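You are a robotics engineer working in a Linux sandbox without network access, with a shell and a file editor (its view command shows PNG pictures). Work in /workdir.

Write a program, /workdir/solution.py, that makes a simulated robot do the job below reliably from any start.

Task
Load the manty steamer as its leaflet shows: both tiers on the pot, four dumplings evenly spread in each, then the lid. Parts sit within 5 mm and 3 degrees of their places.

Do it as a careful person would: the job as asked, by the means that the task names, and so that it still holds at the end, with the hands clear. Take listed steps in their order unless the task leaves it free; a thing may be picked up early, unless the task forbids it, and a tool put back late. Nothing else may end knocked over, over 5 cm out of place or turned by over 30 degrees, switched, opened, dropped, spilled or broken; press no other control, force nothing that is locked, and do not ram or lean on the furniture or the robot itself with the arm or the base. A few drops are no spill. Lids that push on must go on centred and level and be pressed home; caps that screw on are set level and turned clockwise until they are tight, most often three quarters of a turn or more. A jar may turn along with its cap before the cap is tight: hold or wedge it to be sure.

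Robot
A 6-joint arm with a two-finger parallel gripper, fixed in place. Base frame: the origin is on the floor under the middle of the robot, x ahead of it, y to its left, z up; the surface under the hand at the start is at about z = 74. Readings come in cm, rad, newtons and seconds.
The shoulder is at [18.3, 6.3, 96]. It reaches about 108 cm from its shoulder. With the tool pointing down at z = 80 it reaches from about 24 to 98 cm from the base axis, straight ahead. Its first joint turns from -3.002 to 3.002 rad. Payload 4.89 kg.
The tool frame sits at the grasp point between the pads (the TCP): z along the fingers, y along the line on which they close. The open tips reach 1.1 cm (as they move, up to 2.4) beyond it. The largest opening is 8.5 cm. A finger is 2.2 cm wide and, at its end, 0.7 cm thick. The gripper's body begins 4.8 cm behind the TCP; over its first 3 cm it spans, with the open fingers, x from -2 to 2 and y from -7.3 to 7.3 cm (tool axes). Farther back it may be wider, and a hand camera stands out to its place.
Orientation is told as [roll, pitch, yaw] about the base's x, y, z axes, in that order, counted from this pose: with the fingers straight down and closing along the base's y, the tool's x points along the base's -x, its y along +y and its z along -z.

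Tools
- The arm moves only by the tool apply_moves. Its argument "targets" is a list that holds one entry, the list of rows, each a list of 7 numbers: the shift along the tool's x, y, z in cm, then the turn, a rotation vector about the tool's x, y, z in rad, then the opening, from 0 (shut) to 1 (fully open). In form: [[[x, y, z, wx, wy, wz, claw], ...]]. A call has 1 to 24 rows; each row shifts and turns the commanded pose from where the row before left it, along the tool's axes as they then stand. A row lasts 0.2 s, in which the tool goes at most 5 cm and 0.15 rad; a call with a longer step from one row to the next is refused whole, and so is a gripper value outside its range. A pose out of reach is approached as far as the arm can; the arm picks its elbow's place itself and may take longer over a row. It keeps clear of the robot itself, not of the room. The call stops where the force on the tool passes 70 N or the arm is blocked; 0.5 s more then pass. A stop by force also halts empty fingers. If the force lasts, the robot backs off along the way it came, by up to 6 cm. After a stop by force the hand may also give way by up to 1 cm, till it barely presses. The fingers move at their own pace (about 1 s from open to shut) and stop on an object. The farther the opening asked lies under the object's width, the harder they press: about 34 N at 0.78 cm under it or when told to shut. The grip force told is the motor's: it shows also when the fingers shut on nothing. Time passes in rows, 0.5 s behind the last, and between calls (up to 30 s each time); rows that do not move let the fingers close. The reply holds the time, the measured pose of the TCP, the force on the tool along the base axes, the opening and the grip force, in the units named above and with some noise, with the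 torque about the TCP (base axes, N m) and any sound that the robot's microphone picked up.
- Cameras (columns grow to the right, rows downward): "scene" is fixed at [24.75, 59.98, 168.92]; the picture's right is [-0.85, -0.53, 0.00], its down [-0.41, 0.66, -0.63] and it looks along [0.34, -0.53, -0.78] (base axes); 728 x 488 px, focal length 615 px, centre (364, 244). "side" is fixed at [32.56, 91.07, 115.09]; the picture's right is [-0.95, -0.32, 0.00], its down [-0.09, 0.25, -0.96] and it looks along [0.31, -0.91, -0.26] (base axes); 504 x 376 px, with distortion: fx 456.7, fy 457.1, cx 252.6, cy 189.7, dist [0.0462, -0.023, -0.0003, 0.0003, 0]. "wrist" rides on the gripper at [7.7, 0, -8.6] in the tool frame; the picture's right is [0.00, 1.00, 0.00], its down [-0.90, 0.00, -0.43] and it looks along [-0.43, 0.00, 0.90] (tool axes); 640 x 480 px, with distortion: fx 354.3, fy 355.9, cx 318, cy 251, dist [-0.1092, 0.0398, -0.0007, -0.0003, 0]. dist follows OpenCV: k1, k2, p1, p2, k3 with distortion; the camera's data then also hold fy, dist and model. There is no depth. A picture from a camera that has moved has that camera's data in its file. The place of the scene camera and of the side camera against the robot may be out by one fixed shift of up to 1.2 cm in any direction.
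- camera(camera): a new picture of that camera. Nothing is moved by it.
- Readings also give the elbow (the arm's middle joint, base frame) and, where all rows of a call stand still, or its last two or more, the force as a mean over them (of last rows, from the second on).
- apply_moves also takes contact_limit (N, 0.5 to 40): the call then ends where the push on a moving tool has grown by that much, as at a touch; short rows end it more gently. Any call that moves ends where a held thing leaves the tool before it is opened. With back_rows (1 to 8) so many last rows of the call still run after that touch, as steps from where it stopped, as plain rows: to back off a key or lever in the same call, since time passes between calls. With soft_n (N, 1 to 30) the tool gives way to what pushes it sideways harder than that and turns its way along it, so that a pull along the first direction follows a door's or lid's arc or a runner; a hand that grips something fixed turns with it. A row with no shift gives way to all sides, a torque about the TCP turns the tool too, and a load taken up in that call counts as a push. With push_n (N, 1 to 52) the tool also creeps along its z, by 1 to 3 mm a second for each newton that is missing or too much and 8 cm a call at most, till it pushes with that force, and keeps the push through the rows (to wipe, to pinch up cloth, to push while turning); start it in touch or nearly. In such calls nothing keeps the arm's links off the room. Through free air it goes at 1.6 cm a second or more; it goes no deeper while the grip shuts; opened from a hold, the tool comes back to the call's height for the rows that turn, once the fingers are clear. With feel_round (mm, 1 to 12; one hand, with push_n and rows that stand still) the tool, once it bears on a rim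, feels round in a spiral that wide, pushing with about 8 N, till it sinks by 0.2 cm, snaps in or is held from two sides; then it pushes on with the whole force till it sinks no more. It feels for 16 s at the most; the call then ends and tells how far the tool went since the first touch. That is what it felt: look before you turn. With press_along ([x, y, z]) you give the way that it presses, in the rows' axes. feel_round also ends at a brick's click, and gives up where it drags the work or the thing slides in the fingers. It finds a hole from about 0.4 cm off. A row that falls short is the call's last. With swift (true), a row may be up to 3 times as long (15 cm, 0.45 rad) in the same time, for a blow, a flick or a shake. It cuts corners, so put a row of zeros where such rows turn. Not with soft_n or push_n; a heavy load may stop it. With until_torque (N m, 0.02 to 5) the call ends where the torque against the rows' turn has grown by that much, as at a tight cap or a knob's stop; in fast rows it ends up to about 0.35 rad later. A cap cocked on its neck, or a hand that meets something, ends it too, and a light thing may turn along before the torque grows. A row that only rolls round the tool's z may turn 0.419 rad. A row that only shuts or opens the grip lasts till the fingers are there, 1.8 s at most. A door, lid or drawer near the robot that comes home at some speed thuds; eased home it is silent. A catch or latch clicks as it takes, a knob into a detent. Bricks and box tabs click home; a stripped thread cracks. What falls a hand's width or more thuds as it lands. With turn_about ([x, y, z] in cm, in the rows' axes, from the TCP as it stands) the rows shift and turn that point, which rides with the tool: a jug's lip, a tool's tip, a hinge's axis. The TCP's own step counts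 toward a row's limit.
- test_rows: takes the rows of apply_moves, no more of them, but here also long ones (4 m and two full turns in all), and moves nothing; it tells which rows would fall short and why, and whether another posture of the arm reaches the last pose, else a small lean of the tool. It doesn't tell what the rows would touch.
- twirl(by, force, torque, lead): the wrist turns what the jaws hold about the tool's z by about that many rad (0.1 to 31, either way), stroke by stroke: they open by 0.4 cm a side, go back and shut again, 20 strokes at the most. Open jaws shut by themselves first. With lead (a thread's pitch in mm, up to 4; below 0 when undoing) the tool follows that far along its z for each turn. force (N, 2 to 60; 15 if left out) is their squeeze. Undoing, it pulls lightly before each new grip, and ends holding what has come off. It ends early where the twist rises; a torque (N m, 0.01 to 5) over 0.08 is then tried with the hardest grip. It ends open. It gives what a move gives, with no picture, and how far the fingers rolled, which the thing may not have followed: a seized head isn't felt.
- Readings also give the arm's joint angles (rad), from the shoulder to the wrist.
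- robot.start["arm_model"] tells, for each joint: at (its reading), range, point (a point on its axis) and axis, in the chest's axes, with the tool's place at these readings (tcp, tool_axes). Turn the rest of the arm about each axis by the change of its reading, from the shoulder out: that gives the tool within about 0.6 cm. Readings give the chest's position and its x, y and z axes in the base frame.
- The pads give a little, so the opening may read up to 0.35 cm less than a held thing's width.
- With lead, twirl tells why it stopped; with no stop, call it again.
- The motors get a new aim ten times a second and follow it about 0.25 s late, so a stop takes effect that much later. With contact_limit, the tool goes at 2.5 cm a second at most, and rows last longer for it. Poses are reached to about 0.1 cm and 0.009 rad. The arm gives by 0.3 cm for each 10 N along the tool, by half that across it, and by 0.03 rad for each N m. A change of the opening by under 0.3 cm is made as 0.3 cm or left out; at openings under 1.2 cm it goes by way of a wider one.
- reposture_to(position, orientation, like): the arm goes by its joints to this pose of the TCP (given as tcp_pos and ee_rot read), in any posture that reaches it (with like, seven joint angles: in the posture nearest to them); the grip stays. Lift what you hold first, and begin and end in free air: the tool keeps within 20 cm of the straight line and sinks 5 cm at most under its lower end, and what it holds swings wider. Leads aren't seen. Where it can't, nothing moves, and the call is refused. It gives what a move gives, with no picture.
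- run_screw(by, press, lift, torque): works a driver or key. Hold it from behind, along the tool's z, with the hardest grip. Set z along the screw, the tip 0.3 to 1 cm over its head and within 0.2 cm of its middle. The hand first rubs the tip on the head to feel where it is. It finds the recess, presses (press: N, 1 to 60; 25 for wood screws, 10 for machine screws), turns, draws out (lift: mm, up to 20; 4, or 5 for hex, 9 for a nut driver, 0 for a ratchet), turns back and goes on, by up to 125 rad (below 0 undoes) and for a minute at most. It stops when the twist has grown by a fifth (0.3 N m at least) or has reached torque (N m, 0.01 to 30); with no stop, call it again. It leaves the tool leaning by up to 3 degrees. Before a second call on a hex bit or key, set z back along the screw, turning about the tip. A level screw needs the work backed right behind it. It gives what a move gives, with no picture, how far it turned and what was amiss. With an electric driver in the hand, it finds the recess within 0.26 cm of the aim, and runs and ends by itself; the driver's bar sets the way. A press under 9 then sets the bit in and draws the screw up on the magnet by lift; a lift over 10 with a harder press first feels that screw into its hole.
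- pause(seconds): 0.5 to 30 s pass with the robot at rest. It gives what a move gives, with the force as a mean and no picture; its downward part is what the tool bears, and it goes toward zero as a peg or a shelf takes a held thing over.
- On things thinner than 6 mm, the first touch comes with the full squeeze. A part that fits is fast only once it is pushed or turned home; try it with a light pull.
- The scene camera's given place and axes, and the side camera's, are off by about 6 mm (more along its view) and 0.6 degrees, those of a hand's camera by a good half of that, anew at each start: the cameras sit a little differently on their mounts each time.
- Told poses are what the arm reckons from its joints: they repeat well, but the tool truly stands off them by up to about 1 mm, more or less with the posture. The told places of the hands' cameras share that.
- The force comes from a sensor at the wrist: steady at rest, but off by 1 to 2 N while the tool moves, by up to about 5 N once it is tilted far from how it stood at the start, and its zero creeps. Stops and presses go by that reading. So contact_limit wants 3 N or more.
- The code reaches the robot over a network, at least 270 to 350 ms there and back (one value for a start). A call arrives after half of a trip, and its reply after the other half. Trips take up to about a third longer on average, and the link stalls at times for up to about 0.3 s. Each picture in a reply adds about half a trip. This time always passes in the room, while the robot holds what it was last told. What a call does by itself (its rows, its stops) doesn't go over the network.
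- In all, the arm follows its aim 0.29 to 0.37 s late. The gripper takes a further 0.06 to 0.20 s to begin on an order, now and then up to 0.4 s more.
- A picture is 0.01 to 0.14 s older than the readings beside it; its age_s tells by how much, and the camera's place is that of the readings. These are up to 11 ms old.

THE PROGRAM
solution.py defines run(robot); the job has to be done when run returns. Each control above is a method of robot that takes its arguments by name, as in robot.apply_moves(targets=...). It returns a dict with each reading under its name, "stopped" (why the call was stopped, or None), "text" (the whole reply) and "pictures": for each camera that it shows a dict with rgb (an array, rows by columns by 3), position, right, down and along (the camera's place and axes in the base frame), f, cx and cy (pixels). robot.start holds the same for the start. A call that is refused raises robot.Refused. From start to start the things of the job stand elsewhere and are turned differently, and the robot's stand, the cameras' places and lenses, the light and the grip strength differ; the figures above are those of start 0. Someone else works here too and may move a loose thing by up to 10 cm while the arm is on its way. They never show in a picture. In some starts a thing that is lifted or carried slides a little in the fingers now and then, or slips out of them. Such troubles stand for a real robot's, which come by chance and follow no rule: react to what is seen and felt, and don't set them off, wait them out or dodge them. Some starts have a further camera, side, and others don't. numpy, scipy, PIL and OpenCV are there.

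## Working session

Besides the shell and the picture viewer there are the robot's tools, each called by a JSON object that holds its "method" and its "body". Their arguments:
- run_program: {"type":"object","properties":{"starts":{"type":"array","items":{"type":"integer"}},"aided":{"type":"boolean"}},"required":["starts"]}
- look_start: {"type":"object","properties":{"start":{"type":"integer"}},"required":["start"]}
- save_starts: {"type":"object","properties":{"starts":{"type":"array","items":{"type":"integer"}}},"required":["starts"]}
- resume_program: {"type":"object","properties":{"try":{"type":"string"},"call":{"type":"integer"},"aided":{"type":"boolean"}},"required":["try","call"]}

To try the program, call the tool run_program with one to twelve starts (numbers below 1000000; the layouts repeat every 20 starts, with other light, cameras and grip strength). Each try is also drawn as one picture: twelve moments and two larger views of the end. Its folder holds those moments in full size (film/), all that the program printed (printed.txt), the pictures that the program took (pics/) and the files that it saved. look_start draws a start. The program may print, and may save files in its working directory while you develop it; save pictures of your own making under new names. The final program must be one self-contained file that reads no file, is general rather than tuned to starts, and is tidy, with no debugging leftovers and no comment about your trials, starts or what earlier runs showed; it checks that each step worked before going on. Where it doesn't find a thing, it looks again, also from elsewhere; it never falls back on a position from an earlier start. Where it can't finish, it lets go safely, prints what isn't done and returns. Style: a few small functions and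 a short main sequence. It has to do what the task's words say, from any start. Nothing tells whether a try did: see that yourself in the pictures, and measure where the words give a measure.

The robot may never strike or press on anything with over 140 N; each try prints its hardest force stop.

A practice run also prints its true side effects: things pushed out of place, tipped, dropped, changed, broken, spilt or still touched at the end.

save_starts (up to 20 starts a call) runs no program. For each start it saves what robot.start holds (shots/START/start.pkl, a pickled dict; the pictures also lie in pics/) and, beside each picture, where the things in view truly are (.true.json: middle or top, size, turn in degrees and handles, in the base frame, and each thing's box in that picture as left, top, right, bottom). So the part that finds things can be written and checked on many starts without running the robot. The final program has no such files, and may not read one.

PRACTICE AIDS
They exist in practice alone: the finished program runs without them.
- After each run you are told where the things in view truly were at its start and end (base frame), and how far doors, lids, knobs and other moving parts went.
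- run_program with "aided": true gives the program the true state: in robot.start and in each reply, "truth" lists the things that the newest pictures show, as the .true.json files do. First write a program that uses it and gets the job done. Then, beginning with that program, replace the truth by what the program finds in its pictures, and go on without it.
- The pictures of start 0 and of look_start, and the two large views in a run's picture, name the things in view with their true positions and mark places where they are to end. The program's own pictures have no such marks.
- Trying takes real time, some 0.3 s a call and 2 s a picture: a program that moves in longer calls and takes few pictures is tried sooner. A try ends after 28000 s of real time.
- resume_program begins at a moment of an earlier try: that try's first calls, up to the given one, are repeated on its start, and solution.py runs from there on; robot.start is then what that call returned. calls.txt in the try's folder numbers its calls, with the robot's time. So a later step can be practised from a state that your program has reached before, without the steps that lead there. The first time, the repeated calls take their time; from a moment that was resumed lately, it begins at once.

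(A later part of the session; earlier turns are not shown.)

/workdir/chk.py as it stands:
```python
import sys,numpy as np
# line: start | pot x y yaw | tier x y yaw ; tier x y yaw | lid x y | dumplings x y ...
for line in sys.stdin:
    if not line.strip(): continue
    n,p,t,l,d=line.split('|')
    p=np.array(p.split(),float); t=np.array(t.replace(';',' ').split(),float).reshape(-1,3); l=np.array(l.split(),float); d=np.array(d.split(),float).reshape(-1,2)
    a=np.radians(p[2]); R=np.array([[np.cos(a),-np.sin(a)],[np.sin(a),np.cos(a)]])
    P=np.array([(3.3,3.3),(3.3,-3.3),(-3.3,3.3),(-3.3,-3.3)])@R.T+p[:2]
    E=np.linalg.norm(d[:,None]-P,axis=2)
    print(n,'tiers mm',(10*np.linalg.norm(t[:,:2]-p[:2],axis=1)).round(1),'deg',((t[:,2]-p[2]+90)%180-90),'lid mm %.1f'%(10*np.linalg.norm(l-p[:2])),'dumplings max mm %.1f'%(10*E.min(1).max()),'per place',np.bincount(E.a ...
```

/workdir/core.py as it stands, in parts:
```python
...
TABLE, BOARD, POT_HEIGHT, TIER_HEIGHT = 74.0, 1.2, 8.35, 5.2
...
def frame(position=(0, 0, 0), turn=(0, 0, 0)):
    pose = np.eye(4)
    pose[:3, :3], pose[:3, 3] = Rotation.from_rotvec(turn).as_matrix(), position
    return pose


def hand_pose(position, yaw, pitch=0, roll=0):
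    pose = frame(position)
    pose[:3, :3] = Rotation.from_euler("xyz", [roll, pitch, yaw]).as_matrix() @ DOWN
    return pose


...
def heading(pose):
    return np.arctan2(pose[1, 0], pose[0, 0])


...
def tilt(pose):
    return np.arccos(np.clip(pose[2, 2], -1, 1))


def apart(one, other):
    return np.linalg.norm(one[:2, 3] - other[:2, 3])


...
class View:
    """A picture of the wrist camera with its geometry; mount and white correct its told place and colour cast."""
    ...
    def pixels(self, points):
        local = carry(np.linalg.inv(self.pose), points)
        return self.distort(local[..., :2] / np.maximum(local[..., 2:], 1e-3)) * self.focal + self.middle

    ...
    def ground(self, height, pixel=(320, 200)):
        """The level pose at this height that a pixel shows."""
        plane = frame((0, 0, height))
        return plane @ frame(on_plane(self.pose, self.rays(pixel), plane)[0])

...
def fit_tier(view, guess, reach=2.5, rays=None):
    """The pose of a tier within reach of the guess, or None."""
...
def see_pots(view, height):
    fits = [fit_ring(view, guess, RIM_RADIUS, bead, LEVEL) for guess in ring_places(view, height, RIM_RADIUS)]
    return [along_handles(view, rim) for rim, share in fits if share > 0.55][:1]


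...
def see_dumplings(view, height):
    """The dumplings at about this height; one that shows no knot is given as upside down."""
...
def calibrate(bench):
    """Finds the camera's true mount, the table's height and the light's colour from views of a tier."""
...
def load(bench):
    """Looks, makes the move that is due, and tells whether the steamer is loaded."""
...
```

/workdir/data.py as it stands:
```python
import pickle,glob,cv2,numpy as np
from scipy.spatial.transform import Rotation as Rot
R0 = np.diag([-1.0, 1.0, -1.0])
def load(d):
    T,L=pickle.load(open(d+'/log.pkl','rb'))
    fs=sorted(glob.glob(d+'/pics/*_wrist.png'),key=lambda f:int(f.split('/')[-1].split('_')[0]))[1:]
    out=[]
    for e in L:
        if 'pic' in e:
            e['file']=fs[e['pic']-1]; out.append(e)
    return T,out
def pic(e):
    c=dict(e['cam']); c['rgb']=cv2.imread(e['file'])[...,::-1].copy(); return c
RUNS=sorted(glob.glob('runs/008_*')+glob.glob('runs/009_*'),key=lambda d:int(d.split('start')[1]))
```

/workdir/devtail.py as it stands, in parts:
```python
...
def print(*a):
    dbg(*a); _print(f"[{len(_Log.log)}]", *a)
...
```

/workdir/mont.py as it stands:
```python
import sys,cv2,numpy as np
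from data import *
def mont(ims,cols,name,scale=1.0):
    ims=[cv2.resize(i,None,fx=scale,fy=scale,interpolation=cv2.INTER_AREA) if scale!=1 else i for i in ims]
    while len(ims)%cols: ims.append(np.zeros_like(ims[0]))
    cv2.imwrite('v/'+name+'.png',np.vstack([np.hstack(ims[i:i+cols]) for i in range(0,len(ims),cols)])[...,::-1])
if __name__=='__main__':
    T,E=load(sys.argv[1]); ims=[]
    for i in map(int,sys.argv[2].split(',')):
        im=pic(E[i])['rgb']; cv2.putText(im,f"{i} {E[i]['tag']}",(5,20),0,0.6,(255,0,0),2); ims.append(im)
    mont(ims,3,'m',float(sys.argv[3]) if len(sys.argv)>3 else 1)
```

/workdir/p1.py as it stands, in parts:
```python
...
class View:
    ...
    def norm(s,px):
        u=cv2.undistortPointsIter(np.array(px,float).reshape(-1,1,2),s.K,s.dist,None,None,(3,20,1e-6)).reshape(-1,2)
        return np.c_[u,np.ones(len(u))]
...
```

View /workdir/runs/029_start219/film.png

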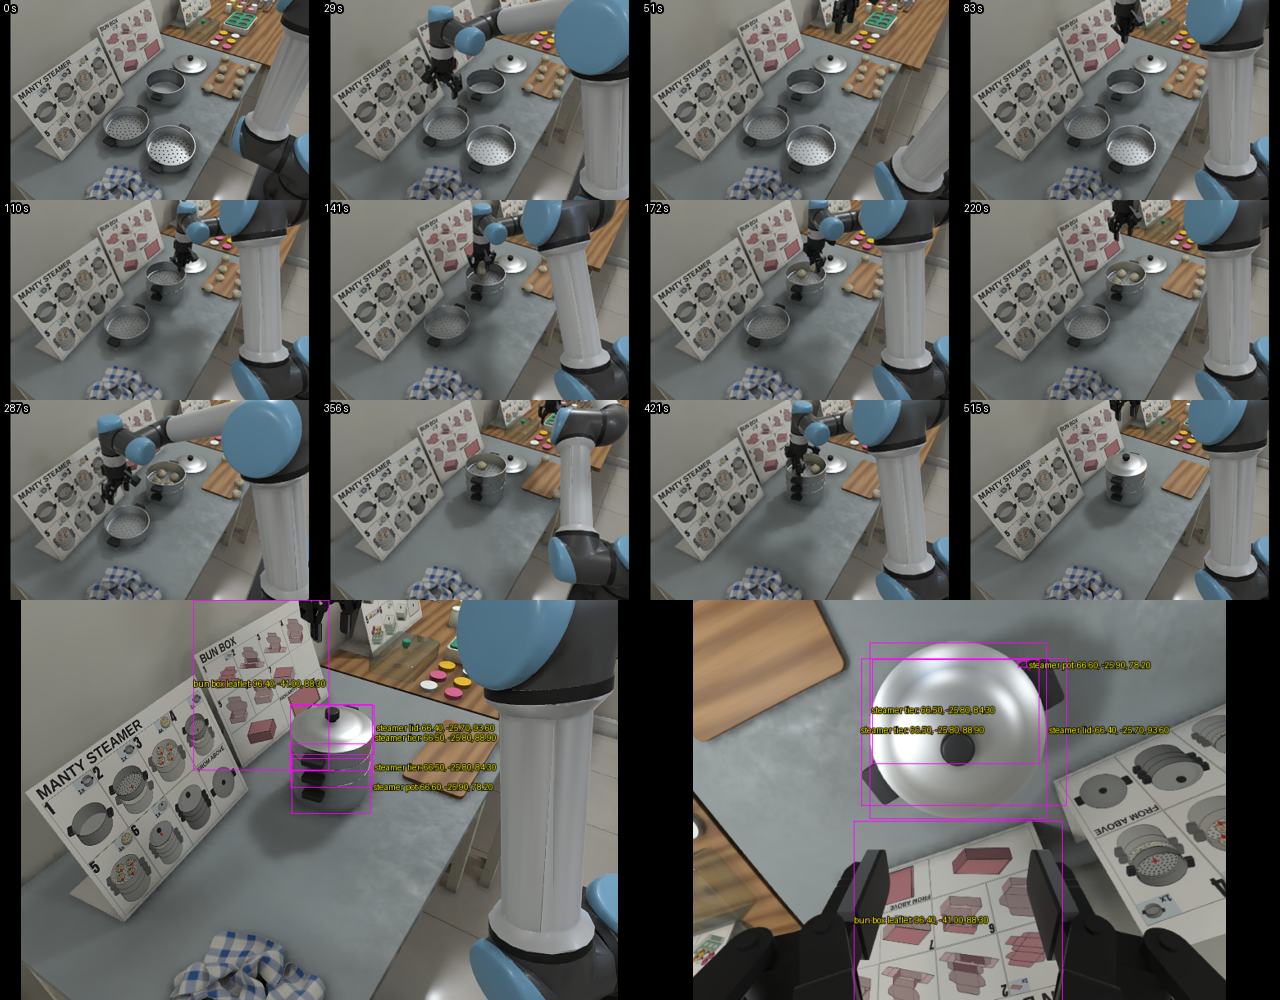

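{"method": "run_program", "body": {"starts": [303,304,305,306,307,308,309,310,311,312]}}

```text
start 303: the program ran to its end; ended at 439 s after 239 calls; force stops 0; side effects: none; picture: runs/030_start303/film.png
truly, at the start (base frame, cm): steamer pot middle [69.6, -15.8, 78.2], turned -89.0 degrees; steamer tier middle [51.8, 11.3, 76.8], turned -95.0 degrees; frozen dumpling middle [54.6, -32.4, 76.9], turned 90.0 degrees; frozen dumpling middle [54.6, -39.8, 76.9], turned 137.0 degrees; frozen dumpling middle [54.6, -47.2, 76.9], turned -176.0 degrees; frozen dumpling middle [60.4, -59.2, 75.7], turned -74.0 degrees; steamer tier middle [75.2, 13.3, 76.8], turned -95.0 degrees; frozen dumpling middle [41.4, -32.2, 76.3], turned 102.0 degrees; frozen dumpling middle [46.8, -39.8, 76.9], turned -35.0 degrees; frozen dumpling middle [46.8, -47.2, 76.9], turned 12.0 degrees; frozen dumpling middle [44.1, -58.1, 76.9], turned -35.0 degrees; steamer lid middle [74.3, -43.7, 76.9], turned -97.0 degrees; dumpling board middle [50.7, -43.5, 74.6], turned -90.0 degrees
truly, at the end (base frame, cm): steamer pot middle [69.6, -15.8, 78.2], turned -89.0 degrees; steamer tier middle [69.5, -15.8, 88.9], turned -89.0 degrees; frozen dumpling middle [73.0, -19.1, 83.6], turned 99.0 degrees; frozen dumpling middle [66.4, -19.1, 83.6], turned -122.0 degrees; frozen dumpling middle [73.0, -19.0, 88.2], turned -175.0 degrees; frozen dumpling middle [72.9, -12.3, 88.2], turned 35.0 degrees; steamer tier middle [69.6, -15.8, 84.3], turned -88.0 degrees; frozen dumpling middle [72.7, -12.4, 83.6], turned -24.0 degrees; frozen dumpling middle [66.2, -12.6, 83.6], turned -15.0 degrees; frozen dumpling middle [66.5, -19.1, 88.2], turned 122.0 degrees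; frozen dumpling middle [66.2, -12.6, 88.2], turned -5.0 degrees; steamer lid middle [69.6, -15.8, 93.6], turned -66.0 degrees
truly, parts that move: light switch rocker turns from -7 (shut) to 7 (open) degrees: 7 at the start, 7 to 7 on the way, 7 at the end; pink bun box right front ear turns from 90 (shut) to 0 (open) degrees: -0 at the start, -0 to -0 on the way, -0 at the end

start 304: the program ran to its end; ended at 474 s after 255 calls; force stops 0; side effects: none; picture: runs/030_start304/film.png
truly, at the start (base frame, cm): steamer pot middle [53.6, -29.0, 78.2], turned -84.0 degrees; steamer tier middle [42.0, -2.5, 76.8], turned -90.0 degrees; frozen dumpling middle [44.6, -47.4, 76.9], turned 90.0 degrees; frozen dumpling middle [44.6, -54.8, 76.9], turned 137.0 degrees; frozen dumpling middle [45.0, -64.0, 76.9], turned -75.0 degrees; frozen dumpling middle [47.7, -72.6, 76.9], turned 50.0 degrees; steamer tier middle [65.8, -1.7, 76.8], turned -8.0 degrees; frozen dumpling middle [32.0, -42.5, 76.2], turned 1.0 degrees; frozen dumpling middle [33.0, -52.3, 76.9], turned 90.0 degrees; frozen dumpling middle [36.8, -62.2, 76.9], turned 12.0 degrees; frozen dumpling middle [35.6, -71.7, 76.9], turned -132.0 degrees; steamer lid middle [65.4, -56.5, 76.9], turned -23.0 degrees
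truly, at the end (base frame, cm): steamer pot middle [53.6, -29.0, 78.2], turned -84.0 degrees; steamer tier middle [53.6, -28.9, 84.3], turned -84.0 degrees; frozen dumpling middle [57.2, -31.9, 83.6], turned 117.0 degrees; frozen dumpling middle [50.5, -32.6, 83.6], turned 77.0 degrees; frozen dumpling middle [50.0, -26.0, 83.6], turned -45.0 degrees; frozen dumpling middle [56.4, -25.3, 88.2], turned -22.0 degrees; steamer tier middle [53.6, -28.9, 88.9], turned -83.0 degrees; frozen dumpling middle [50.8, -32.3, 88.2], turned 98.0 degrees; frozen dumpling middle [56.3, -25.4, 83.6], turned 31.0 degrees; frozen dumpling middle [49.9, -26.1, 88.2], turned 52.0 degrees; frozen dumpling middle [57.1, -31.8, 88.2], turned -85.0 degrees; steamer lid middle [53.4, -28.9, 93.6], turned -17.0 degrees
truly, parts that move: pink bun box right outer wall turns from 90 (shut) to 0 (open) degrees: 0 at the start, 0 to 0 on the way, 0 at the end; light switch rocker turns from -7 (shut) to 7 (open) degrees: 7 at the start, 7 to 7 on the way, 7 at the end; pink bun box left inner wall turns from 90 (shut) to 0 (open) degrees: 0 at the start, 0 to 0 on the way, 0 at the end; pink bun box left wall top turns from 90 (shut) to 0 (open) degrees: 0 at the start, 0 to 0 on the way, 0 at the end
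Setback: it has slipped out of the fingers.

start 305: the program ran to its end; ended at 494 s after 258 calls; force stops 0; side effects: none; picture: runs/030_start305/film.png
truly, at the start (base frame, cm): steamer pot middle [68.3, -14.5, 78.2], turned -90.0 degrees; steamer tier middle [56.7, 11.7, 76.8], turned -87.0 degrees; frozen dumpling middle [54.9, -31.3, 76.9], turned 154.0 degrees; frozen dumpling middle [59.2, -39.8, 76.9], turned 139.0 degrees; frozen dumpling middle [59.5, -47.2, 76.9], turned -174.0 degrees; frozen dumpling middle [58.0, -60.4, 76.2], turned 105.0 degrees; steamer tier middle [79.6, 13.8, 76.8], turned -90.0 degrees; frozen dumpling middle [47.8, -31.9, 76.9], turned 167.0 degrees; frozen dumpling middle [48.6, -41.2, 76.9], turned -149.0 degrees; frozen dumpling middle [50.7, -50.1, 76.9], turned -163.0 degrees; frozen dumpling middle [48.2, -60.1, 76.3], turned 21.0 degrees; steamer lid middle [78.9, -46.3, 76.9], turned -70.0 degrees; dumpling board middle [55.4, -43.6, 74.6], turned -88.0 degrees
truly, at the end (base frame, cm): steamer pot middle [68.2, -14.5, 78.2], turned -90.0 degrees; steamer tier middle [68.1, -14.3, 84.3], turned -90.0 degrees; frozen dumpling middle [71.5, -17.7, 83.6], turned 134.0 degrees; frozen dumpling middle [71.5, -11.0, 83.6], turned -130.0 degrees; frozen dumpling middle [65.0, -11.0, 83.6], turned -160.0 degrees; frozen dumpling middle [71.6, -11.0, 88.2], turned -125.0 degrees; steamer tier middle [68.1, -14.2, 88.9], turned -90.0 degrees; frozen dumpling middle [64.8, -17.5, 83.6], turned -102.0 degrees; frozen dumpling middle [64.8, -17.5, 88.2], turned -32.0 degrees; frozen dumpling middle [71.5, -17.6, 88.2], turned -143.0 degrees; frozen dumpling middle [64.9, -10.9, 88.2],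 turned 85.0 degrees; steamer lid middle [68.1, -14.3, 93.6], turned -41.0 degrees
truly, parts that move: light switch rocker turns from -7 (shut) to 7 (open) degrees: 7 at the start, 7 to 7 on the way, 7 at the end
Setback: the fingers have missed the tier.

start 306: the program ran to its end; ended at 558 s after 296 calls; force stops 0; side effects: none; picture: runs/030_start306/film.png
truly, at the start (base frame, cm): steamer pot middle [47.7, -19.0, 78.2], turned -89.0 degrees; steamer tier middle [36.8, 7.5, 76.8], turned -88.0 degrees; frozen dumpling middle [39.6, -37.4, 76.9], turned 90.0 degrees; frozen dumpling middle [42.3, -44.5, 76.9], turned 165.0 degrees; frozen dumpling middle [39.6, -52.2, 76.9], turned -176.0 degrees; frozen dumpling middle [35.8, -62.4, 76.9], turned 25.0 degrees; steamer tier middle [60.0, 9.7, 76.8], turned -88.0 degrees; frozen dumpling middle [32.2, -34.1, 76.9], turned 84.0 degrees; frozen dumpling middle [31.1, -43.4, 76.9], turned 131.0 degrees; frozen dumpling middle [28.5, -52.8, 76.9], turned 87.0 degrees; frozen dumpling middle [25.7, -61.7, 76.2], turned 8.0 degrees; steamer lid middle [61.7, -50.1, 76.9], turned -113.0 degrees; dumpling board middle [35.7, -48.5, 74.6], turned -90.0 degrees
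truly, at the end (base frame, cm): steamer pot middle [47.6, -20.5, 78.2], turned -84.0 degrees; steamer tier middle [47.6, -20.5, 84.3], turned -84.0 degrees; frozen dumpling middle [51.2, -23.5, 83.6], turned 110.0 degrees; frozen dumpling middle [44.8, -24.1, 83.6], turned 95.0 degrees; frozen dumpling middle [44.0, -17.5, 83.6], turned -145.0 degrees; frozen dumpling middle [44.7, -24.2, 88.2], turned 155.0 degrees; steamer tier middle [47.7, -20.5, 88.9], turned -84.0 degrees; frozen dumpling middle [44.0, -17.6, 88.2], turned 104.0 degrees; frozen dumpling middle [50.6, -16.9, 83.6], turned -112.0 degrees; frozen dumpling middle [51.3, -23.5, 88.2], turned 126.0 degrees; frozen dumpling middle [50.5, -16.9, 88.2], turned 58.0 degrees; steamer lid middle [47.8, -20.4, 93.6], turned -108.0 degrees
truly, parts that move: pink bun box right front ear turns from 90 (shut) to 0 (open) degrees: -0 at the start, -0 to -0 on the way, -0 at the end; light switch rocker turns from -7 (shut) to 7 (open) degrees: 7 at the start, 7 to 7 on the way, 7 at the end

start 307: the program ran to its end; ended at 506 s after 267 calls; force stops 0; side effects: none; picture: runs/030_start307/film.png
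truly, at the start (base frame, cm): steamer pot middle [69.0, -18.1, 78.2], turned -18.0 degrees; steamer tier middle [52.4, 8.6, 76.8], turned -89.0 degrees; frozen dumpling middle [57.7, -38.0, 76.9], turned 159.0 degrees; frozen dumpling middle [59.3, -45.3, 76.3], turned -87.0 degrees; frozen dumpling middle [53.3, -52.1, 76.9], turned -178.0 degrees; frozen dumpling middle [54.7, -62.8, 76.9], turned 80.0 degrees; steamer tier middle [73.0, 7.5, 76.8], turned -90.0 degrees; frozen dumpling middle [45.0, -34.0, 76.9], turned 19.0 degrees; frozen dumpling middle [44.2, -42.3, 76.9], turned -73.0 degrees; frozen dumpling middle [45.5, -51.9, 76.9], turned 10.0 degrees; frozen dumpling middle [46.4, -64.7, 76.3], turned -96.0 degrees; steamer lid middle [73.5, -51.7, 76.9], turned -4.0 degrees; checked towel middle [56.9, 32.2, 76.0], its own corners [[53.9, 39.1, 74.1], [66.3, 34.1, 74.1], [68.5, 24.7, 74.1], [46.6, 30.2, 74.2]], 22% lying open
truly, at the end (base frame, cm): steamer pot middle [69.0, -18.1, 78.2], turned -18.0 degrees; steamer tier middle [69.1, -18.1, 84.3], turned -18.0 degrees; frozen dumpling middle [73.3, -16.0, 83.6], turned -121.0 degrees; frozen dumpling middle [71.3, -22.4, 83.6], turned -147.0 degrees; frozen dumpling middle [73.3, -15.9, 88.2], turned -98.0 degrees; frozen dumpling middle [67.1, -13.9, 88.2], turned 100.0 degrees; steamer tier middle [69.1, -18.1, 88.9], turned -18.0 degrees; frozen dumpling middle [66.9, -14.0, 83.6], turned 12.0 degrees; frozen dumpling middle [65.0, -20.1, 83.6], turned 15.0 degrees; frozen dumpling middle [71.2, -22.2, 88.2], turned 20.0 degrees; frozen dumpling middle [65.1, -20.1, 88.2], turned 22.0 degrees; steamer lid middle [69.2, -18.0, 93.6], turned 38.0 degrees
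truly, parts that move: light switch rocker turns from -7 (shut) to 7 (open) degrees: 7 at the start, 7 to 7 on the way, 7 at the end; pink bun box left front ear turns from 90 (shut) to 0 (open) degrees: -0 at the start, -0 to -0 on the way, -0 at the end; pink bun box right front ear turns from 90 (shut) to 0 (open) degrees: -0 at the start, -0 to -0 on the way, -0 at the end
Setback: it has slipped out of the fingers.

start 308: the program ran to its end; ended at 423 s after 234 calls; force stops 0; side effects: none; picture: runs/030_start308/film.png
truly, at the start (base frame, cm): steamer pot middle [62.1, -15.0, 78.2], turned -173.0 degrees; steamer tier middle [51.6, 10.2, 76.8], turned -87.0 degrees; frozen dumpling middle [55.0, -30.8, 76.9], turned -107.0 degrees; frozen dumpling middle [57.7, -39.5, 76.9], turned 23.0 degrees; frozen dumpling middle [53.6, -46.8, 76.9], turned 179.0 degrees; frozen dumpling middle [57.0, -54.0, 76.9], turned -164.0 degrees; steamer tier middle [75.7, 6.8, 76.8], turned -179.0 degrees; frozen dumpling middle [41.4, -28.3, 76.3], turned 43.0 degrees; frozen dumpling middle [46.4, -38.8, 76.9], turned -40.0 degrees; frozen dumpling middle [45.8, -46.1, 76.9], turned 7.0 degrees; frozen dumpling middle [45.4, -56.2, 76.9], turned -160.0 degrees; steamer lid middle [75.1, -38.9, 76.9], turned -70.0 degrees
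truly, at the end (base frame, cm): steamer pot middle [62.1, -15.0, 78.2], turned -173.0 degrees; steamer tier middle [62.1, -14.9, 88.9], turned -173.0 degrees; frozen dumpling middle [65.7, -17.8, 83.6], turned -117.0 degrees; frozen dumpling middle [58.6, -12.1, 83.6], turned 53.0 degrees; frozen dumpling middle [65.2, -11.1, 88.2], turned -82.0 degrees; frozen dumpling middle [58.6, -12.1, 88.2], turned -145.0 degrees; steamer tier middle [62.1, -15.0, 84.3], turned -173.0 degrees; frozen dumpling middle [65.1, -11.1, 83.6], turned 95.0 degrees; frozen dumpling middle [59.1, -18.6, 83.6], turned -110.0 degrees; frozen dumpling middle [65.9, -17.8, 88.2], turned 29.0 degrees; frozen dumpling middle [59.2, -18.6, 88.2], turned 140.0 degrees; steamer lid middle [62.2, -14.9, 93.6], turned -64.0 degrees
truly, parts that move: light switch rocker turns from -7 (shut) to 7 (open) degrees: 7 at the start, 7 to 7 on the way, 7 at the end; pink bun box left outer wall turns from 90 (shut) to 0 (open) degrees: 0 at the start, 0 to 0 on the way, 0 at the end; pink bun box right front ear turns from 90 (shut) to 0 (open) degrees: -0 at the start, -0 to -0 on the way, -0 at the end; pink bun box front wall turns from 90 (shut) to 0 (open) degrees: 0 at the start, 0 to 0 on the way, 0 at the end; pink bun box left front ear turns from 90 (shut) to 0 (open) degrees: -0 at the start, -0 to -0 on the way, -0 at the end

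start 309: the program ran to its end; ended at 440 s after 224 calls; force stops 0; side effects: none; picture: runs/030_start309/film.png
truly, at the start (base frame, cm): steamer pot middle [50.4, -14.2, 78.2], turned -93.0 degrees; steamer tier middle [41.1, 12.6, 76.8], turned -87.0 degrees; frozen dumpling middle [42.8, -32.5, 76.9], turned 95.0 degrees; frozen dumpling middle [43.5, -39.9, 76.9], turned 142.0 degrees; frozen dumpling middle [44.2, -47.2, 76.9], turned -171.0 degrees; frozen dumpling middle [47.1, -59.6, 76.4], turned 114.0 degrees; steamer tier middle [63.7, 16.0, 76.8], turned -90.0 degrees; frozen dumpling middle [35.1, -33.2, 76.9], turned -77.0 degrees; frozen dumpling middle [35.7, -40.6, 76.9], turned -30.0 degrees; frozen dumpling middle [36.4, -48.0, 76.9], turned 17.0 degrees; frozen dumpling middle [33.6, -58.9, 76.9], turned 173.0 degrees; steamer lid middle [63.8, -41.5, 76.9], turned -104.0 degrees; dumpling board middle [40.0, -43.9, 74.6], turned -85.0 degrees
truly, at the end (base frame, cm): steamer pot middle [50.4, -14.2, 78.2], turned -93.0 degrees; steamer tier middle [50.4, -14.0, 84.3], turned -93.0 degrees; frozen dumpling middle [47.3, -10.6, 83.6], turned 85.0 degrees; frozen dumpling middle [53.9, -11.1, 83.6], turned -138.0 degrees; frozen dumpling middle [53.6, -17.5, 83.6], turned 178.0 degrees; frozen dumpling middle [53.7, -17.5, 88.2], turned 144.0 degrees; steamer tier middle [50.4, -14.0, 88.9], turned -93.0 degrees; frozen dumpling middle [53.9, -11.1, 88.2], turned 24.0 degrees; frozen dumpling middle [47.1, -17.3, 83.6], turned 81.0 degrees; frozen dumpling middle [47.3, -10.7, 88.2], turned 37.0 degrees; frozen dumpling middle [47.1, -17.4, 88.2], turned -66.0 degrees; steamer lid middle [50.5, -14.0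, 93.6], turned -77.0 degrees
truly, parts that move: pink bun box right front ear turns from 90 (shut) to 0 (open) degrees: -0 at the start, -0 to -0 on the way, -0 at the end; light switch rocker turns from -7 (shut) to 7 (open) degrees: 7 at the start, 7 to 7 on the way, 7 at the end

start 310: the program ran to its end; ended at 490 s after 265 calls; force stops 0; side effects: none; picture: runs/030_start310/film.png
truly, at the start (base frame, cm): steamer pot middle [70.9, -7.2, 78.2], turned 178.0 degrees; steamer tier middle [56.4, 18.6, 76.8], turned -94.0 degrees; frozen dumpling middle [57.5, -26.9, 76.9], turned 92.0 degrees; frozen dumpling middle [57.7, -34.3, 76.9], turned 139.0 degrees; frozen dumpling middle [57.9, -41.7, 76.9], turned -174.0 degrees; frozen dumpling middle [63.8, -54.2, 75.7], turned 143.0 degrees; steamer tier middle [81.2, 16.1, 76.8], turned -171.0 degrees; frozen dumpling middle [49.4, -21.8, 76.3], turned 116.0 degrees; frozen dumpling middle [49.9, -34.5, 76.9], turned -33.0 degrees; frozen dumpling middle [50.1, -41.9, 76.9], turned 14.0 degrees; frozen dumpling middle [56.2, -48.6, 76.9], turned -70.0 degrees; steamer lid middle [81.1, -32.5, 76.9], turned -116.0 degrees; dumpling board middle [53.9, -38.1, 74.6], turned -88.0 degrees
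truly, at the end (base frame, cm): steamer pot middle [70.9, -7.2, 78.2], turned 178.0 degrees; steamer tier middle [70.8, -7.2, 88.9], turned 178.0 degrees; frozen dumpling middle [74.3, -4.1, 83.6], turned -178.0 degrees; frozen dumpling middle [74.0, -10.6, 83.6], turned -141.0 degrees; frozen dumpling middle [67.7, -3.8, 83.6], turned -95.0 degrees; frozen dumpling middle [74.3, -4.0, 88.2], turned -117.0 degrees; steamer tier middle [70.8, -7.2, 84.3], turned 178.0 degrees; frozen dumpling middle [67.3, -10.4, 88.2], turned 45.0 degrees; frozen dumpling middle [74.0, -10.6, 88.2], turned -34.0 degrees; frozen dumpling middle [67.7, -3.8, 88.2], turned 24.0 degrees; frozen dumpling middle [67.4, -10.4, 83.6], turned 29.0 degrees; steamer lid middle [70.9, -7.2, 93.6], turned -118.0 degrees

start 311: the program ran to its end; ended at 492 s after 239 calls; force stops 0; side effects: none; picture: runs/030_start311/film.png
truly, at the start (base frame, cm): steamer pot middle [64.2, -8.1, 78.2], turned -92.0 degrees; steamer tier middle [51.1, 18.1, 76.8], turned -93.0 degrees; frozen dumpling middle [54.9, -27.2, 76.9], turned 22.0 degrees; frozen dumpling middle [53.0, -35.4, 76.9], turned 136.0 degrees; frozen dumpling middle [52.8, -42.8, 76.9], turned -177.0 degrees; frozen dumpling middle [51.8, -55.5, 76.3], turned 8.0 degrees; steamer tier middle [74.2, 19.7, 76.8], turned -90.0 degrees; frozen dumpling middle [48.0, -28.0, 76.9], turned 174.0 degrees; frozen dumpling middle [42.6, -35.8, 76.9], turned 74.0 degrees; frozen dumpling middle [45.0, -42.6, 76.9], turned 11.0 degrees; frozen dumpling middle [43.1, -55.1, 76.4], turned 26.0 degrees; steamer lid middle [74.2, -37.0, 76.9], turned 45.0 degrees; steamer leaflet middle [94.1, 27.8, 88.3], turned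 -94.0 degrees
truly, at the end (base frame, cm): steamer pot middle [64.2, -8.1, 78.2], turned -92.0 degrees; steamer tier middle [64.2, -8.1, 84.3], turned -92.0 degrees; frozen dumpling middle [61.1, -4.8, 83.6], turned -47.0 degrees; frozen dumpling middle [67.6, -5.0, 88.2], turned -135.0 degrees; frozen dumpling middle [60.9, -11.4, 83.6], turned -95.0 degrees; frozen dumpling middle [67.5, -11.6, 88.2], turned 50.0 degrees; steamer tier middle [64.2, -8.0, 88.9], turned -91.0 degrees; frozen dumpling middle [67.4, -11.6, 83.6], turned 174.0 degrees; frozen dumpling middle [61.1, -4.8, 88.2], turned 85.0 degrees; frozen dumpling middle [67.6, -5.1, 83.6], turned 112.0 degrees; frozen dumpling middle [61.0, -11.4, 88.2], turned 159.0 degrees; steamer lid middle [64.3, -8.1, 93.6], turned 44.0 degrees
truly, parts that move: pink bun box right front ear turns from 90 (shut) to 0 (open) degrees: -0 at the start, -0 to -0 on the way, -0 at the end; pink bun box right outer wall turns from 90 (shut) to 0 (open) degrees: 0 at the start, 0 to 0 on the way, 0 at the end; light switch rocker turns from -7 (shut) to 7 (open) degrees: 7 at the start, 7 to 7 on the way, 7 at the end
Setback: the dumpling is no longer where it was.

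start 312: the program ran to its end; ended at 497 s after 248 calls; force stops 0; side effects: none; picture: runs/030_start312/film.png
truly, at the start (base frame, cm): steamer pot middle [53.0, -23.7, 78.2], turned -93.0 degrees; steamer tier middle [42.6, 3.8, 76.8], turned -92.0 degrees; frozen dumpling middle [44.6, -42.4, 76.9], turned 90.0 degrees; frozen dumpling middle [46.6, -48.5, 76.9], turned -173.0 degrees; frozen dumpling middle [44.6, -57.2, 76.9], turned -176.0 degrees; frozen dumpling middle [50.3, -64.4, 76.3], turned 138.0 degrees; steamer tier middle [65.8, 3.7, 76.8], turned -81.0 degrees; frozen dumpling middle [34.7, -37.1, 76.3], turned -162.0 degrees; frozen dumpling middle [34.5, -46.1, 76.9], turned 147.0 degrees; frozen dumpling middle [36.8, -57.2, 76.9], turned 12.0 degrees; frozen dumpling middle [36.8, -64.6, 76.9], turned 59.0 degrees; steamer lid middle [61.8, -48.6, 76.9], turned 100.0 degrees; checked towel middle [46.9, 27.2, 76.0], its own corners [[43.9, 34.1, 74.1], [56.3, 29.1, 74.1], [58.5, 19.7, 74.1], [36.6, 25.2, 74.2]], 22% lying open; steamer leaflet middle [87.7, 15.6, 88.3], turned -90.0 degrees
truly, at the end (base frame, cm): steamer pot middle [53.0, -23.7, 78.2], turned -93.0 degrees; steamer tier middle [53.0, -23.7, 84.3], turned -93.0 degrees; frozen dumpling middle [56.4, -20.4, 83.6], turned 141.0 degrees; frozen dumpling middle [49.8, -20.4, 83.6], turned -162.0 degrees; frozen dumpling middle [56.0, -27.3, 83.6], turned 174.0 degrees; frozen dumpling middle [49.1, -26.9, 88.2], turned 180.0 degrees; steamer tier middle [52.8, -23.9, 88.9], turned -93.0 degrees; frozen dumpling middle [55.6, -27.5, 88.2], turned -139.0 degrees; frozen dumpling middle [49.4, -26.9, 83.6], turned 77.0 degrees; frozen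 dumpling middle [49.2, -20.5, 88.2], turned 32.0 degrees; frozen dumpling middle [55.8, -20.7, 88.2], turned 178.0 degrees; steamer lid middle [53.0, -23.8, 93.6], turned 127.0 degrees
truly, parts that move: pink bun box right front ear turns from 90 (shut) to 0 (open) degrees: -0 at the start, -0 to -0 on the way, -0 at the end; light switch rocker turns from -7 (shut) to 7 (open) degrees: 7 at the start, 7 to 7 on the way, 7 at the end; pink bun box left inner wall turns from 90 (shut) to 0 (open) degrees: 0 at the start, 0 to 0 on the way, 0 at the end; pink bun box left wall top turns from 90 (shut) to 0 (open) degrees: 0 at the start, 0 to 0 on the way, 0 at the end; pink bun box front wall turns from 90 (shut) to 0 (open) degrees: 0 at the start, 0 to 0 on the way, 0 at the end
Setback: the dumpling is no longer where it was.
```

```bash
cd /workdir && python3 chk.py <<'E'
303|69.6 -15.8 -89|69.5 -15.8 -89;69.6 -15.8 -88|69.6 -15.8|73.0 -19.1 66.4 -19.1 73.0 -19.0 72.9 -12.3 72.7 -12.4 66.2 -12.6 66.5 -19.1 66.2 -12.6
304|53.6 -29.0 -84|53.6 -28.9 -84;53.6 -28.9 -83|53.4 -28.9|57.2 -31.9 50.5 -32.6 50.0 -26.0 56.4 -25.3 50.8 -32.3 56.3 -25.4 49.9 -26.1 57.1 -31.8
305|68.2 -14.5 -90|68.1 -14.3 -90;68.1 -14.2 -90|68.1 -14.3|71.5 -17.7 71.5 -11.0 65.0 -11.0 71.6 -11.0 64.8 -17.5 64.8 -17.5 71.5 -17.6 64.9 -10.9
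306|47.6 -20.5 -84|47.6 -20.5 -84;47.7 -20.5 -84|47.8 -20.4|51.2 -23.5 44.8 -24.1 44.0 -17.5 44.7 -24.2 44.0 -17.6 50.6 -16.9 51.3 -23.5 50.5 -16.9
307|69.0 -18.1 -18|69.1 -18.1 -18;69.1 -18.1 -18|69.2 -18.0|73.3 -16.0 71.3 -22.4 73.3 -15.9 67.1 -13.9 66.9 -14.0 65.0 -20.1 71.2 -22.2 65.1 -20.1
308|62.1 -15.0 -173|62.1 -14.9 -173;62.1 -15.0 -173|62.2 -14.9|65.7 -17.8 58.6 -12.1 65.2 -11.1 58.6 -12.1 65.1 -11.1 59.1 -18.6 65.9 -17.8 59.2 -18.6
309|50.4 -14.2 -93|50.4 -14.0 -93;50.4 -14.0 -93|50.5 -14.0|47.3 -10.6 53.9 -11.1 53.6 -17.5 53.7 -17.5 53.9 -11.1 47.1 -17.3 47.3 -10.7 47.1 -17.4
310|70.9 -7.2 178|70.8 -7.2 178;70.8 -7.2 178|70.9 -7.2|74.3 -4.1 74.0 -10.6 67.7 -3.8 74.3 -4.0 67.3 -10.4 74.0 -10.6 67.7 -3.8 67.4 -10.4
311|64.2 -8.1 -92|64.2 -8.1 -92;64.2 -8.0 -91|64.3 -8.1|61.1 -4.8 67.6 -5.0 60.9 -11.4 67.5 -11.6 67.4 -11.6 61.1 -4.8 67.6 -5.1 61.0 -11.4
312|53.0 -23.7 -93|53.0 -23.7 -93;52.8 -23.9 -93|53.0 -23.8|56.4 -20.4 49.8 -20.4 56.0 -27.3 49.1 -26.9 55.6 -27.5 49.4 -26.9 49.2 -20.5 55.8 -20.7
E
head -c 1500 runs/030_start312/calls.txt; echo; tail -n 32 runs/030_start312/calls.txt | cut -c1-220; ls runs/030_start312/pics | tail -20
```

```text
303 tiers mm [1. 0.] deg [0. 1.] lid mm 0.0 dumplings max mm 1.5 per place [2 2 2 2]
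304 tiers mm [1. 1.] deg [0. 1.] lid mm 2.2 dumplings max mm 3.5 per place [2 2 2 2]
305 tiers mm [2.2 3.2] deg [0. 0.] lid mm 2.2 dumplings max mm 3.2 per place [2 2 2 2]
306 tiers mm [0. 1.] deg [0. 0.] lid mm 2.2 dumplings max mm 1.4 per place [2 2 2 2]
307 tiers mm [1. 1.] deg [0. 0.] lid mm 2.2 dumplings max mm 2.8 per place [2 2 2 2]
308 tiers mm [1. 0.] deg [0. 0.] lid mm 1.4 dumplings max mm 3.2 per place [2 2 2 2]
309 tiers mm [2. 2.] deg [0. 0.] lid mm 2.2 dumplings max mm 2.4 per place [2 2 2 2]
310 tiers mm [1. 1.] deg [0. 0.] lid mm 0.0 dumplings max mm 1.9 per place [2 2 2 2]
311 tiers mm [0. 1.] deg [0. 1.] lid mm 1.0 dumplings max mm 2.4 per place [2 2 2 2]
312 tiers mm [0.  2.8] deg [0. 0.] lid mm 1.0 dumplings max mm 7.3 per place [2 2 2 2]
1 2.5 s apply_moves
2 2.8 s camera
3 6.0 s apply_moves
4 6.3 s camera
5 9.5 s apply_moves
6 9.8 s camera
7 18.1 s apply_moves
8 18.4 s camera
9 21.5 s apply_moves
10 21.8 s camera
11 26.2 s apply_moves
12 26.5 s camera
13 32.5 s apply_moves
14 33.7 s apply_moves
15 34.0 s camera
16 38.6 s apply_moves
17 38.9 s camera
18 42.2 s apply_moves
19 42.5 s camera
20 45.7 s apply_moves
21 46.0 s camera
22 49.2 s apply_moves
23 49.6 s camera
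24 56.8 s apply_moves
25 57.1 s camera
26 60.3 s apply_moves
27 60.6 s camera
28 61.4 s test_rows
29 65.0 s apply_moves
30 65.4 s camera
31 69.2 s apply_moves
32 71.0 s apply_moves
33 71.3 s test_rows
34 75.1 s apply_moves
35 75.5 s camera
36 77.1 s apply_moves
37 78.6 s apply_moves
38 80.8 s apply_moves
39 81.1 s camera
40 83.0 s apply_moves
41 84.5 s apply_moves
42 87.0 s apply_moves
43 87.3 s camera
44 89.7 s apply_moves
45 90.0 s camera
46 94.1 s apply_moves
47 94.4 s camera
48 96.2 s test_rows
49 99.2 s apply_moves
50 99.5 s camera
51 101.9 s apply_moves
52 104.6 s apply_moves
53 105.0 s camera
54 108.9 s apply_moves
55 109.3 s camera
56 110.6 s test_rows
57 112.8 s apply_moves
58 113.1 s camera
59 116.9 s apply_moves
60 119.5 s apply_moves
61 119.9 s test_rows
62 123.9 s apply_moves
63 126.4 s apply_moves
64 129.5 s apply_moves
65 131.1 s apply_moves
66 132.7 s apply_moves
67 135.1 s apply_moves
68 135.4 s camera
69 139.5 s apply_moves
70 139.8 s camera
71 143.6 s apply_moves
72 143.9 s camera
73 145.8 s test_rows
74 148.6 s apply_moves
75 14
217 448.5 s test_rows
218 452.7 s apply_moves
219 455.1 s apply_moves
220 458.1 s apply_moves
221 459.7 s apply_moves
222 461.3 s apply_moves
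223 463.7 s apply_moves
224 464.0 s camera
225 465.2 s test_rows
226 465.5 s test_rows
227 468.5 s apply_moves
228 468.8 s camera
229 469.4 s test_rows
230 469.7 s test_rows
231 470.1 s test_rows
232 472.7 s apply_moves
233 473.0 s camera
234 476.8 s apply_moves
235 478.8 s apply_moves
236 479.1 s test_rows
237 479.4 s test_rows
238 483.6 s apply_moves
239 483.9 s camera
240 485.5 s apply_moves
241 487.0 s apply_moves
242 489.3 s apply_moves
243 489.6 s camera
244 491.4 s apply_moves
245 493.0 s apply_moves
246 495.2 s apply_moves
247 495.5 s camera
248 497.2 s apply_moves
244_wrist.json
244_wrist.png
246_wrist.json
246_wrist.png
248_wrist.json
248_wrist.png
252_wrist.json
252_wrist.png
262_wrist.json
262_wrist.png
267_wrist.json
267_wrist.png
272_wrist.json
272_wrist.png
278_wrist.json
278_wrist.png
282_wrist.json
282_wrist.png
287_wrist.json
287_wrist.png
```

```bash
cd /workdir && cat rp.py; cat runs/030_start312/pics/244_wrist.json | head -c 700; echo; ls runs/030_start312/pics | grep png | tr '\n' ' '
```

```text
"""offline replay of a logged run through the current core; stops at the first mismatch"""
import pickle,cv2,numpy as np,sys,importlib
import core
from core import *
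np.set_printoptions(precision=2,suppress=True,linewidth=200)
core.dbg=lambda *a:None
class End(BaseException): pass
class Fake:
    class Refused(Exception): pass
    def __init__(s,d,upto=10**9):
        s.start,s.log=pickle.load(open(d+'/log.pkl','rb')); s.n=0; s.upto=min(upto,len(s.log))
    def __getattr__(s,name):
        def call(**kw):
            if s.n>=s.upto or s.log[s.n][0]!=name: raise End
            s.n+=1; return reply(s.log[s.n-1])
        return call
def reply(e):
    r=dict(e[2]); r['pictures']={k:dict(p,rgb=cv2.imdecode(p['png'],1)) for k,p in r['pictures'].items()}; return r
def calibrated(d):
    """bench after the calibration of that run, from its logged pictures"""
    f=Fake(d); b=Bench(Arm(f))
    try: calibrate(b)
    except End: pass
    return b,f
def view(f,b,n): return View(reply(f.log[n-1])['pictures']['wrist'],b.arm.mount,b.arm.white)
{"position": [25.91, -49.77, 104.45], "right": [-0.8301, 0.5576, 0.0013], "down": [0.502, 0.7465, 0.4366], "along": [0.2425, 0.3631, -0.8997], "f": 354.3, "cx": 318.0, "cy": 251.0, "fy": 355.9, "dist": [-0.1092, 0.0398, -0.0007, -0.0003, 0], "model": "radial", "age_s": 0.05}
000_scene.png 000_side.png 000_wrist.png 002_wrist.png 005_wrist.png 007_wrist.png 010_wrist.png 012_wrist.png 015_wrist.png 019_wrist.png 022_wrist.png 024_wrist.png 027_wrist.png 029_wrist.png 032_wrist.png 034_wrist.png 038_wrist.png 044_wrist.png 049_wrist.png 054_wrist.png 057_wrist.png 059_wrist.png 063_wrist.png 067_wrist.png 070_wrist.png 073_wrist.png 086_wrist.png 089_wrist.png 091_wrist.png 095_wrist.png 107_wrist.png 109_wrist.png 113_wrist.png 125_wrist.png 129_wrist.png 133_wrist.png 145_wrist.png 147_wrist.png 151_wrist.png 156_wrist.png 161_wrist.png 165_wrist.png 167_wrist.png 170_wrist.png 173_wrist.png 184_wrist.png 189_wrist.png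 193_wrist.png 204_wrist.png 209_wrist.png 214_wrist.png 225_wrist.png 227_wrist.png 231_wrist.png 235_wrist.png 237_wrist.png 239_wrist.png 242_wrist.png 244_wrist.png 246_wrist.png 248_wrist.png 252_wrist.png 262_wrist.png 267_wrist.png 272_wrist.png 278_wrist.png 282_wrist.png 287_wrist.png 
```

```bash
cd /workdir && cat > rq.py <<'E'
"""offline: calibration and views from a run's pics/ folder"""
import glob,json,cv2,numpy as np,core
from core import *
np.set_printoptions(precision=2,suppress=True,linewidth=200)
def pics(d):
    out=[]
    for f in sorted(glob.glob(d+'/pics/*_wrist.png')):
        p=json.load(open(f[:-3]+'json')); p['rgb']=cv2.imread(f)[...,::-1].copy(); p['n']=int(f.split('/')[-1][:3]); out.append(p)
    return out
class B(Bench):
    def look_from(s,hand):
        s.i+=1; return View(s.P[s.i],s.arm.mount,s.arm.white)
class A: pass
def calibrated(d):
    a=A(); a.mount=np.eye(4); a.white=np.ones(3); a.camera=np.eye(4)
    b=B(a); b.P=pics(d); b.i=0; calibrate(b); return b
def view(b,p): return View(p,b.arm.mount,b.arm.white)
E
cat > t14.py <<'E'
import sys
from rq import *
b=calibrated(sys.argv[1]); c=np.array(eval(sys.argv[2])); print('table',b.table,'calibrated at',b.i)
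for p in b.P[b.i+1:]:
    v=view(b,p)
    if np.linalg.norm(v.eye[:2]-c)>16: continue
    out=[]
    if p['n']<60:
        for r in see_pots(v,b.table+POT_HEIGHT): out.append(f"pot {r[:3,3]} {np.degrees(heading(r)):.1f}")
    for lv in (1,2):
        h=b.table+POT_HEIGHT+lv*4.6-5.2
        t=fit_tier(v,frame((*c,h)),3)
        if t is not None and abs(t[2,3]-h)<3.5 and (lv==1)==(t[2,3]<b.table+10):
            out.append(f"tier{lv} {t[:3,3]} {np.degrees(heading(t)):.1f} tilt {np.degrees(tilt(t)):.1f}")
            if v.eye[2]-h>24: out+=[str(v.ground(h+1.7,v.pixels(d[:3,3]))[:2,3]) for d in see_dumplings(v,h+1.7) if apart(d,t)<9]
    print(p['n'],v.eye,*out)
E
python3 t14.py runs/030_start312 "(53,-23.7)"
```

```text
table 74.00494894311335 calibrated at 11
32 [ 47.31 -21.44 109.43] pot [ 52.93 -23.66  82.35] 87.5
44 [ 52.37 -12.03  98.09]
49 [ 52.48 -11.84  95.14] tier1 [ 52.96 -23.68  81.76] 87.5 tilt 0.2
54 [ 46.55 -21.01 112.81] tier1 [ 52.99 -23.68  81.74] 87.4 tilt 0.2
57 [ 47.38 -21.39 114.09] tier1 [ 52.98 -23.65  81.73] 87.4 tilt 0.3
67 [ 47.37 -21.39 114.09] tier1 [ 52.97 -23.65  81.73] 87.4 tilt 0.3
86 [ 47.41 -21.25 114.04] tier1 [ 52.96 -23.66  81.72] 87.4 tilt 0.3 [ 49.81 -20.35]
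107 [ 47.33 -21.31 114.1 ] tier1 [ 52.98 -23.65  81.76] 87.4 tilt 0.4 [ 49.83 -20.35] [ 56.4  -20.37]
125 [ 47.31 -21.38 113.93] tier1 [ 52.98 -23.65  81.74] 87.4 tilt 0.4 [ 49.84 -20.34] [ 49.4  -26.86] [ 56.39 -20.36]
145 [ 47.45 -21.4  114.06] tier1 [ 52.98 -23.66  81.74] 87.4 tilt 0.5 [ 49.84 -20.35] [ 49.41 -26.85] [ 56.4  -20.38] [ 56.09 -27.2 ]
156 [ 41.28 -25.81 102.87]
161 [ 41.23 -25.8   99.81] tier2 [ 52.98 -23.77  86.37] 87.4 tilt 0.1
165 [ 46.52 -21.08 117.5 ] tier2 [ 53.   -23.78  86.34] 87.3 tilt 0.2
167 [ 47.53 -21.42 118.66] tier2 [ 53.   -23.75  86.32] 87.3 tilt 0.2
184 [ 47.38 -21.48 118.63] tier2 [ 53.02 -23.78  86.29] 87.3 tilt 0.3 [ 49.77 -20.29]
204 [ 47.45 -21.53 118.66] tier2 [ 52.99 -23.77  86.35] 87.3 tilt 0.3 [ 49.76 -20.29] [ 56.39 -20.53]
225 [ 47.34 -21.49 118.61] tier2 [ 52.99 -23.77  86.29] 87.3 tilt 0.5 [ 49.74 -20.29] [ 49.54 -26.74] [ 56.37 -20.54]
235 [ 60.12 -15.12 126.56] tier2 [ 53.03 -23.76  86.25] 87.3 tilt 0.4 [ 56.43 -20.49]
248 [ 49.94 -38.08 104.71]
262 [ 47.48 -21.45 118.68] tier2 [ 53.   -23.76  86.3 ] 87.3 tilt 0.6 [ 49.74 -20.26] [ 49.54 -26.72] [ 56.38 -20.52] [ 56.15 -27.37]
278 [ 46.28 -19.53 108.61]
282 [ 46.27 -19.83 105.73]
287 [ 46.61 -21.07 122.98]
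```

```bash
cd /workdir && python3 t14.py runs/030_start306 "(47.7,-19.7)" | cut -c1-170
```

```text
table 74.07747878733049 calibrated at 11
33 [ 41.95 -16.85 109.14] pot [ 47.7  -19.    82.43] 91.5
45 [46.17 -7.48 97.68]
49 [47.05 -7.26 96.34]
64 [ 41.27 -16.61 112.47]
66 [ 42.01 -16.87 109.18]
79 [45.3  -9.1  97.83]
83 [45.52 -8.78 94.96] tier1 [ 47.72 -20.56  81.84] -84.1 tilt 0.1
88 [ 41.37 -17.82 112.64] tier1 [ 47.69 -20.48  81.85] -84.1 tilt 0.2
90 [ 42.11 -18.27 113.78] tier1 [ 47.67 -20.52  81.86] -84.1 tilt 0.2
109 [ 42.24 -18.26 113.92] tier1 [ 47.72 -20.52  81.84] -84.1 tilt 0.2 [ 51.3  -23.54]
127 [ 42.32 -18.22 113.77] tier1 [ 47.7  -20.47  81.85] -84.1 tilt 0.1 [ 44.83 -24.1 ] [ 51.3  -23.49]
144 [ 42.06 -18.21 113.73] tier1 [ 47.69 -20.5   81.86] -84.1 tilt 0.3 [ 44.81 -24.13] [ 50.65 -16.96] [ 51.29 -23.53]
161 [ 41.96 -18.12 113.71] tier1 [ 47.69 -20.5   81.85] -84.1 tilt 0.3 [ 44.04 -17.58] [ 44.82 -24.16] [ 50.65 -16.95] [ 51.28 -23.51]
173 [ 36.66 -24.42 102.53]
177 [ 36.42 -24.23  99.39] tier2 [ 47.75 -20.51  86.45] -83.9 tilt 0.2
181 [ 41.33 -17.76 117.17] tier2 [ 47.74 -20.52  86.43] -84.0 tilt 0.1
183 [ 42.19 -18.16 118.36] tier2 [ 47.73 -20.5   86.41] -83.9 tilt 0.1
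200 [ 42.17 -18.12 118.35] tier2 [ 47.72 -20.52  86.42] -83.9 tilt 0.1 [ 51.34 -23.51]
221 [ 42.18 -18.31 118.39] tier2 [ 47.71 -20.53  86.43] -83.9 tilt 0.0 [ 44.74 -24.3 ] [ 51.35 -23.51]
238 [ 42.14 -18.14 118.42] tier2 [ 47.74 -20.53  86.43] -84.0 tilt 0.1 [ 44.78 -24.29] [ 50.61 -16.98] [ 51.38 -23.5 ]
256 [ 60.18 -15.16 126.54]
277 [ 42.16 -18.18 118.35] tier2 [ 47.73 -20.55  86.47] -84.0 tilt 0.1 [ 44.05 -17.63] [ 44.76 -24.33] [ 50.6 -17. ] [ 51.37 -23.54]
292 [ 42.97 -14.19 108.34]
297 [ 43.46 -13.92 105.65]
311 [ 41.23 -18.1  122.88] tier2 [ 47.71 -20.54  86.44] -83.9 tilt 0.3 [ 44.04 -17.63] [ 44.74 -24.32] [ 50.56 -17.01] [ 51.35 -23.52]
313 [ 42.12 -18.17 118.31] tier2 [ 47.73 -20.54  86.46] -83.9 tilt 0.1 [ 44.05 -17.61] [ 44.75 -24.31] [ 50.6  -16.99] [ 51.36 -23.51]
329 [ 43.13 -14.15 108.19]
333 [ 43.38 -13.92 105.32]
338 [ 41.46 -17.86 122.81]
```

```bash
cd /workdir && cat > t15.py <<'E'
from rq import *
from mont import mont
ims=[]
for run,kind,ns in (('runs/030_start312',Lid,(267,272,278,282)),('runs/030_start306',Tier,(39,45,49,64))):
    b=calibrated(run); cam=np.linalg.inv(hand_pose([0,0,0],0))
    print([p['n'] for p in b.P if ns[0]-8<p['n']<ns[-1]+8])
    for p in b.P:
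        if p['n'] in ns:
            im=p['rgb'].copy(); cv2.putText(im,str(p['n']),(5,20),0,0.7,(255,0,0),2); ims.append(im)
            print(p['n'],p['position'],p['along'],p['right'])
mont(ims,4,'m',0.6)
E
python3 t15.py; sed -n 33,66p runs/030_start306/calls.txt | tr '\n' ';'
```

```text
[262, 267, 272, 278, 282, 287]
267 [56.69, -44.55, 104.47] [0.3387, -0.2684, -0.9019] [0.6158, 0.7878, -0.0031]
272 [57.95, -41.8, 95.24] [0.2108, -0.3736, -0.9033] [0.8668, 0.4986, -0.0039]
278 [46.44, -19.41, 108.38] [0.3629, -0.2291, -0.9032] [0.5387, 0.8425, 0.0028]
282 [46.43, -19.71, 105.5] [0.3581, -0.224, -0.9065] [0.5387, 0.8424, 0.0047]
[33, 35, 39, 45, 49, 54, 59, 64, 66, 69]
39 [35.41, 19.19, 93.99] [0.3552, -0.243, -0.9026] [0.5575, 0.8302, -0.0041]
45 [46.33, -7.53, 97.82] [0.3613, -0.2422, -0.9005] [0.5655, 0.8247, 0.0052]
49 [47.22, -7.32, 96.47] [0.3109, -0.2489, -0.9173] [0.5939, 0.8044, -0.017]
64 [41.44, -16.62, 112.61] [0.3996, -0.1576, -0.9031] [0.3698, 0.929, 0.0016]
33 73.4 s test_rows;34 77.0 s apply_moves;35 77.2 s camera;36 78.8 s apply_moves;37 80.5 s apply_moves;38 80.9 s camera;39 82.7 s apply_moves;40 83.0 s test_rows;41 86.6 s apply_moves;42 87.0 s camera;43 88.7 s apply_moves;44 90.1 s apply_moves;45 92.4 s apply_moves;46 92.8 s camera;47 94.7 s apply_moves;48 96.3 s apply_moves;49 99.7 s apply_moves;50 100.1 s camera;51 102.2 s apply_moves;52 102.5 s camera;53 105.8 s apply_moves;54 106.1 s camera;55 106.8 s test_rows;56 109.5 s apply_moves;57 110.0 s camera;58 113.7 s apply_moves;59 115.6 s apply_moves;60 116.0 s test_rows;61 119.7 s apply_moves;62 120.0 s camera;63 121.7 s apply_moves;64 123.1 s apply_moves;65 125.2 s apply_moves;66 125.5 s camera;
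```

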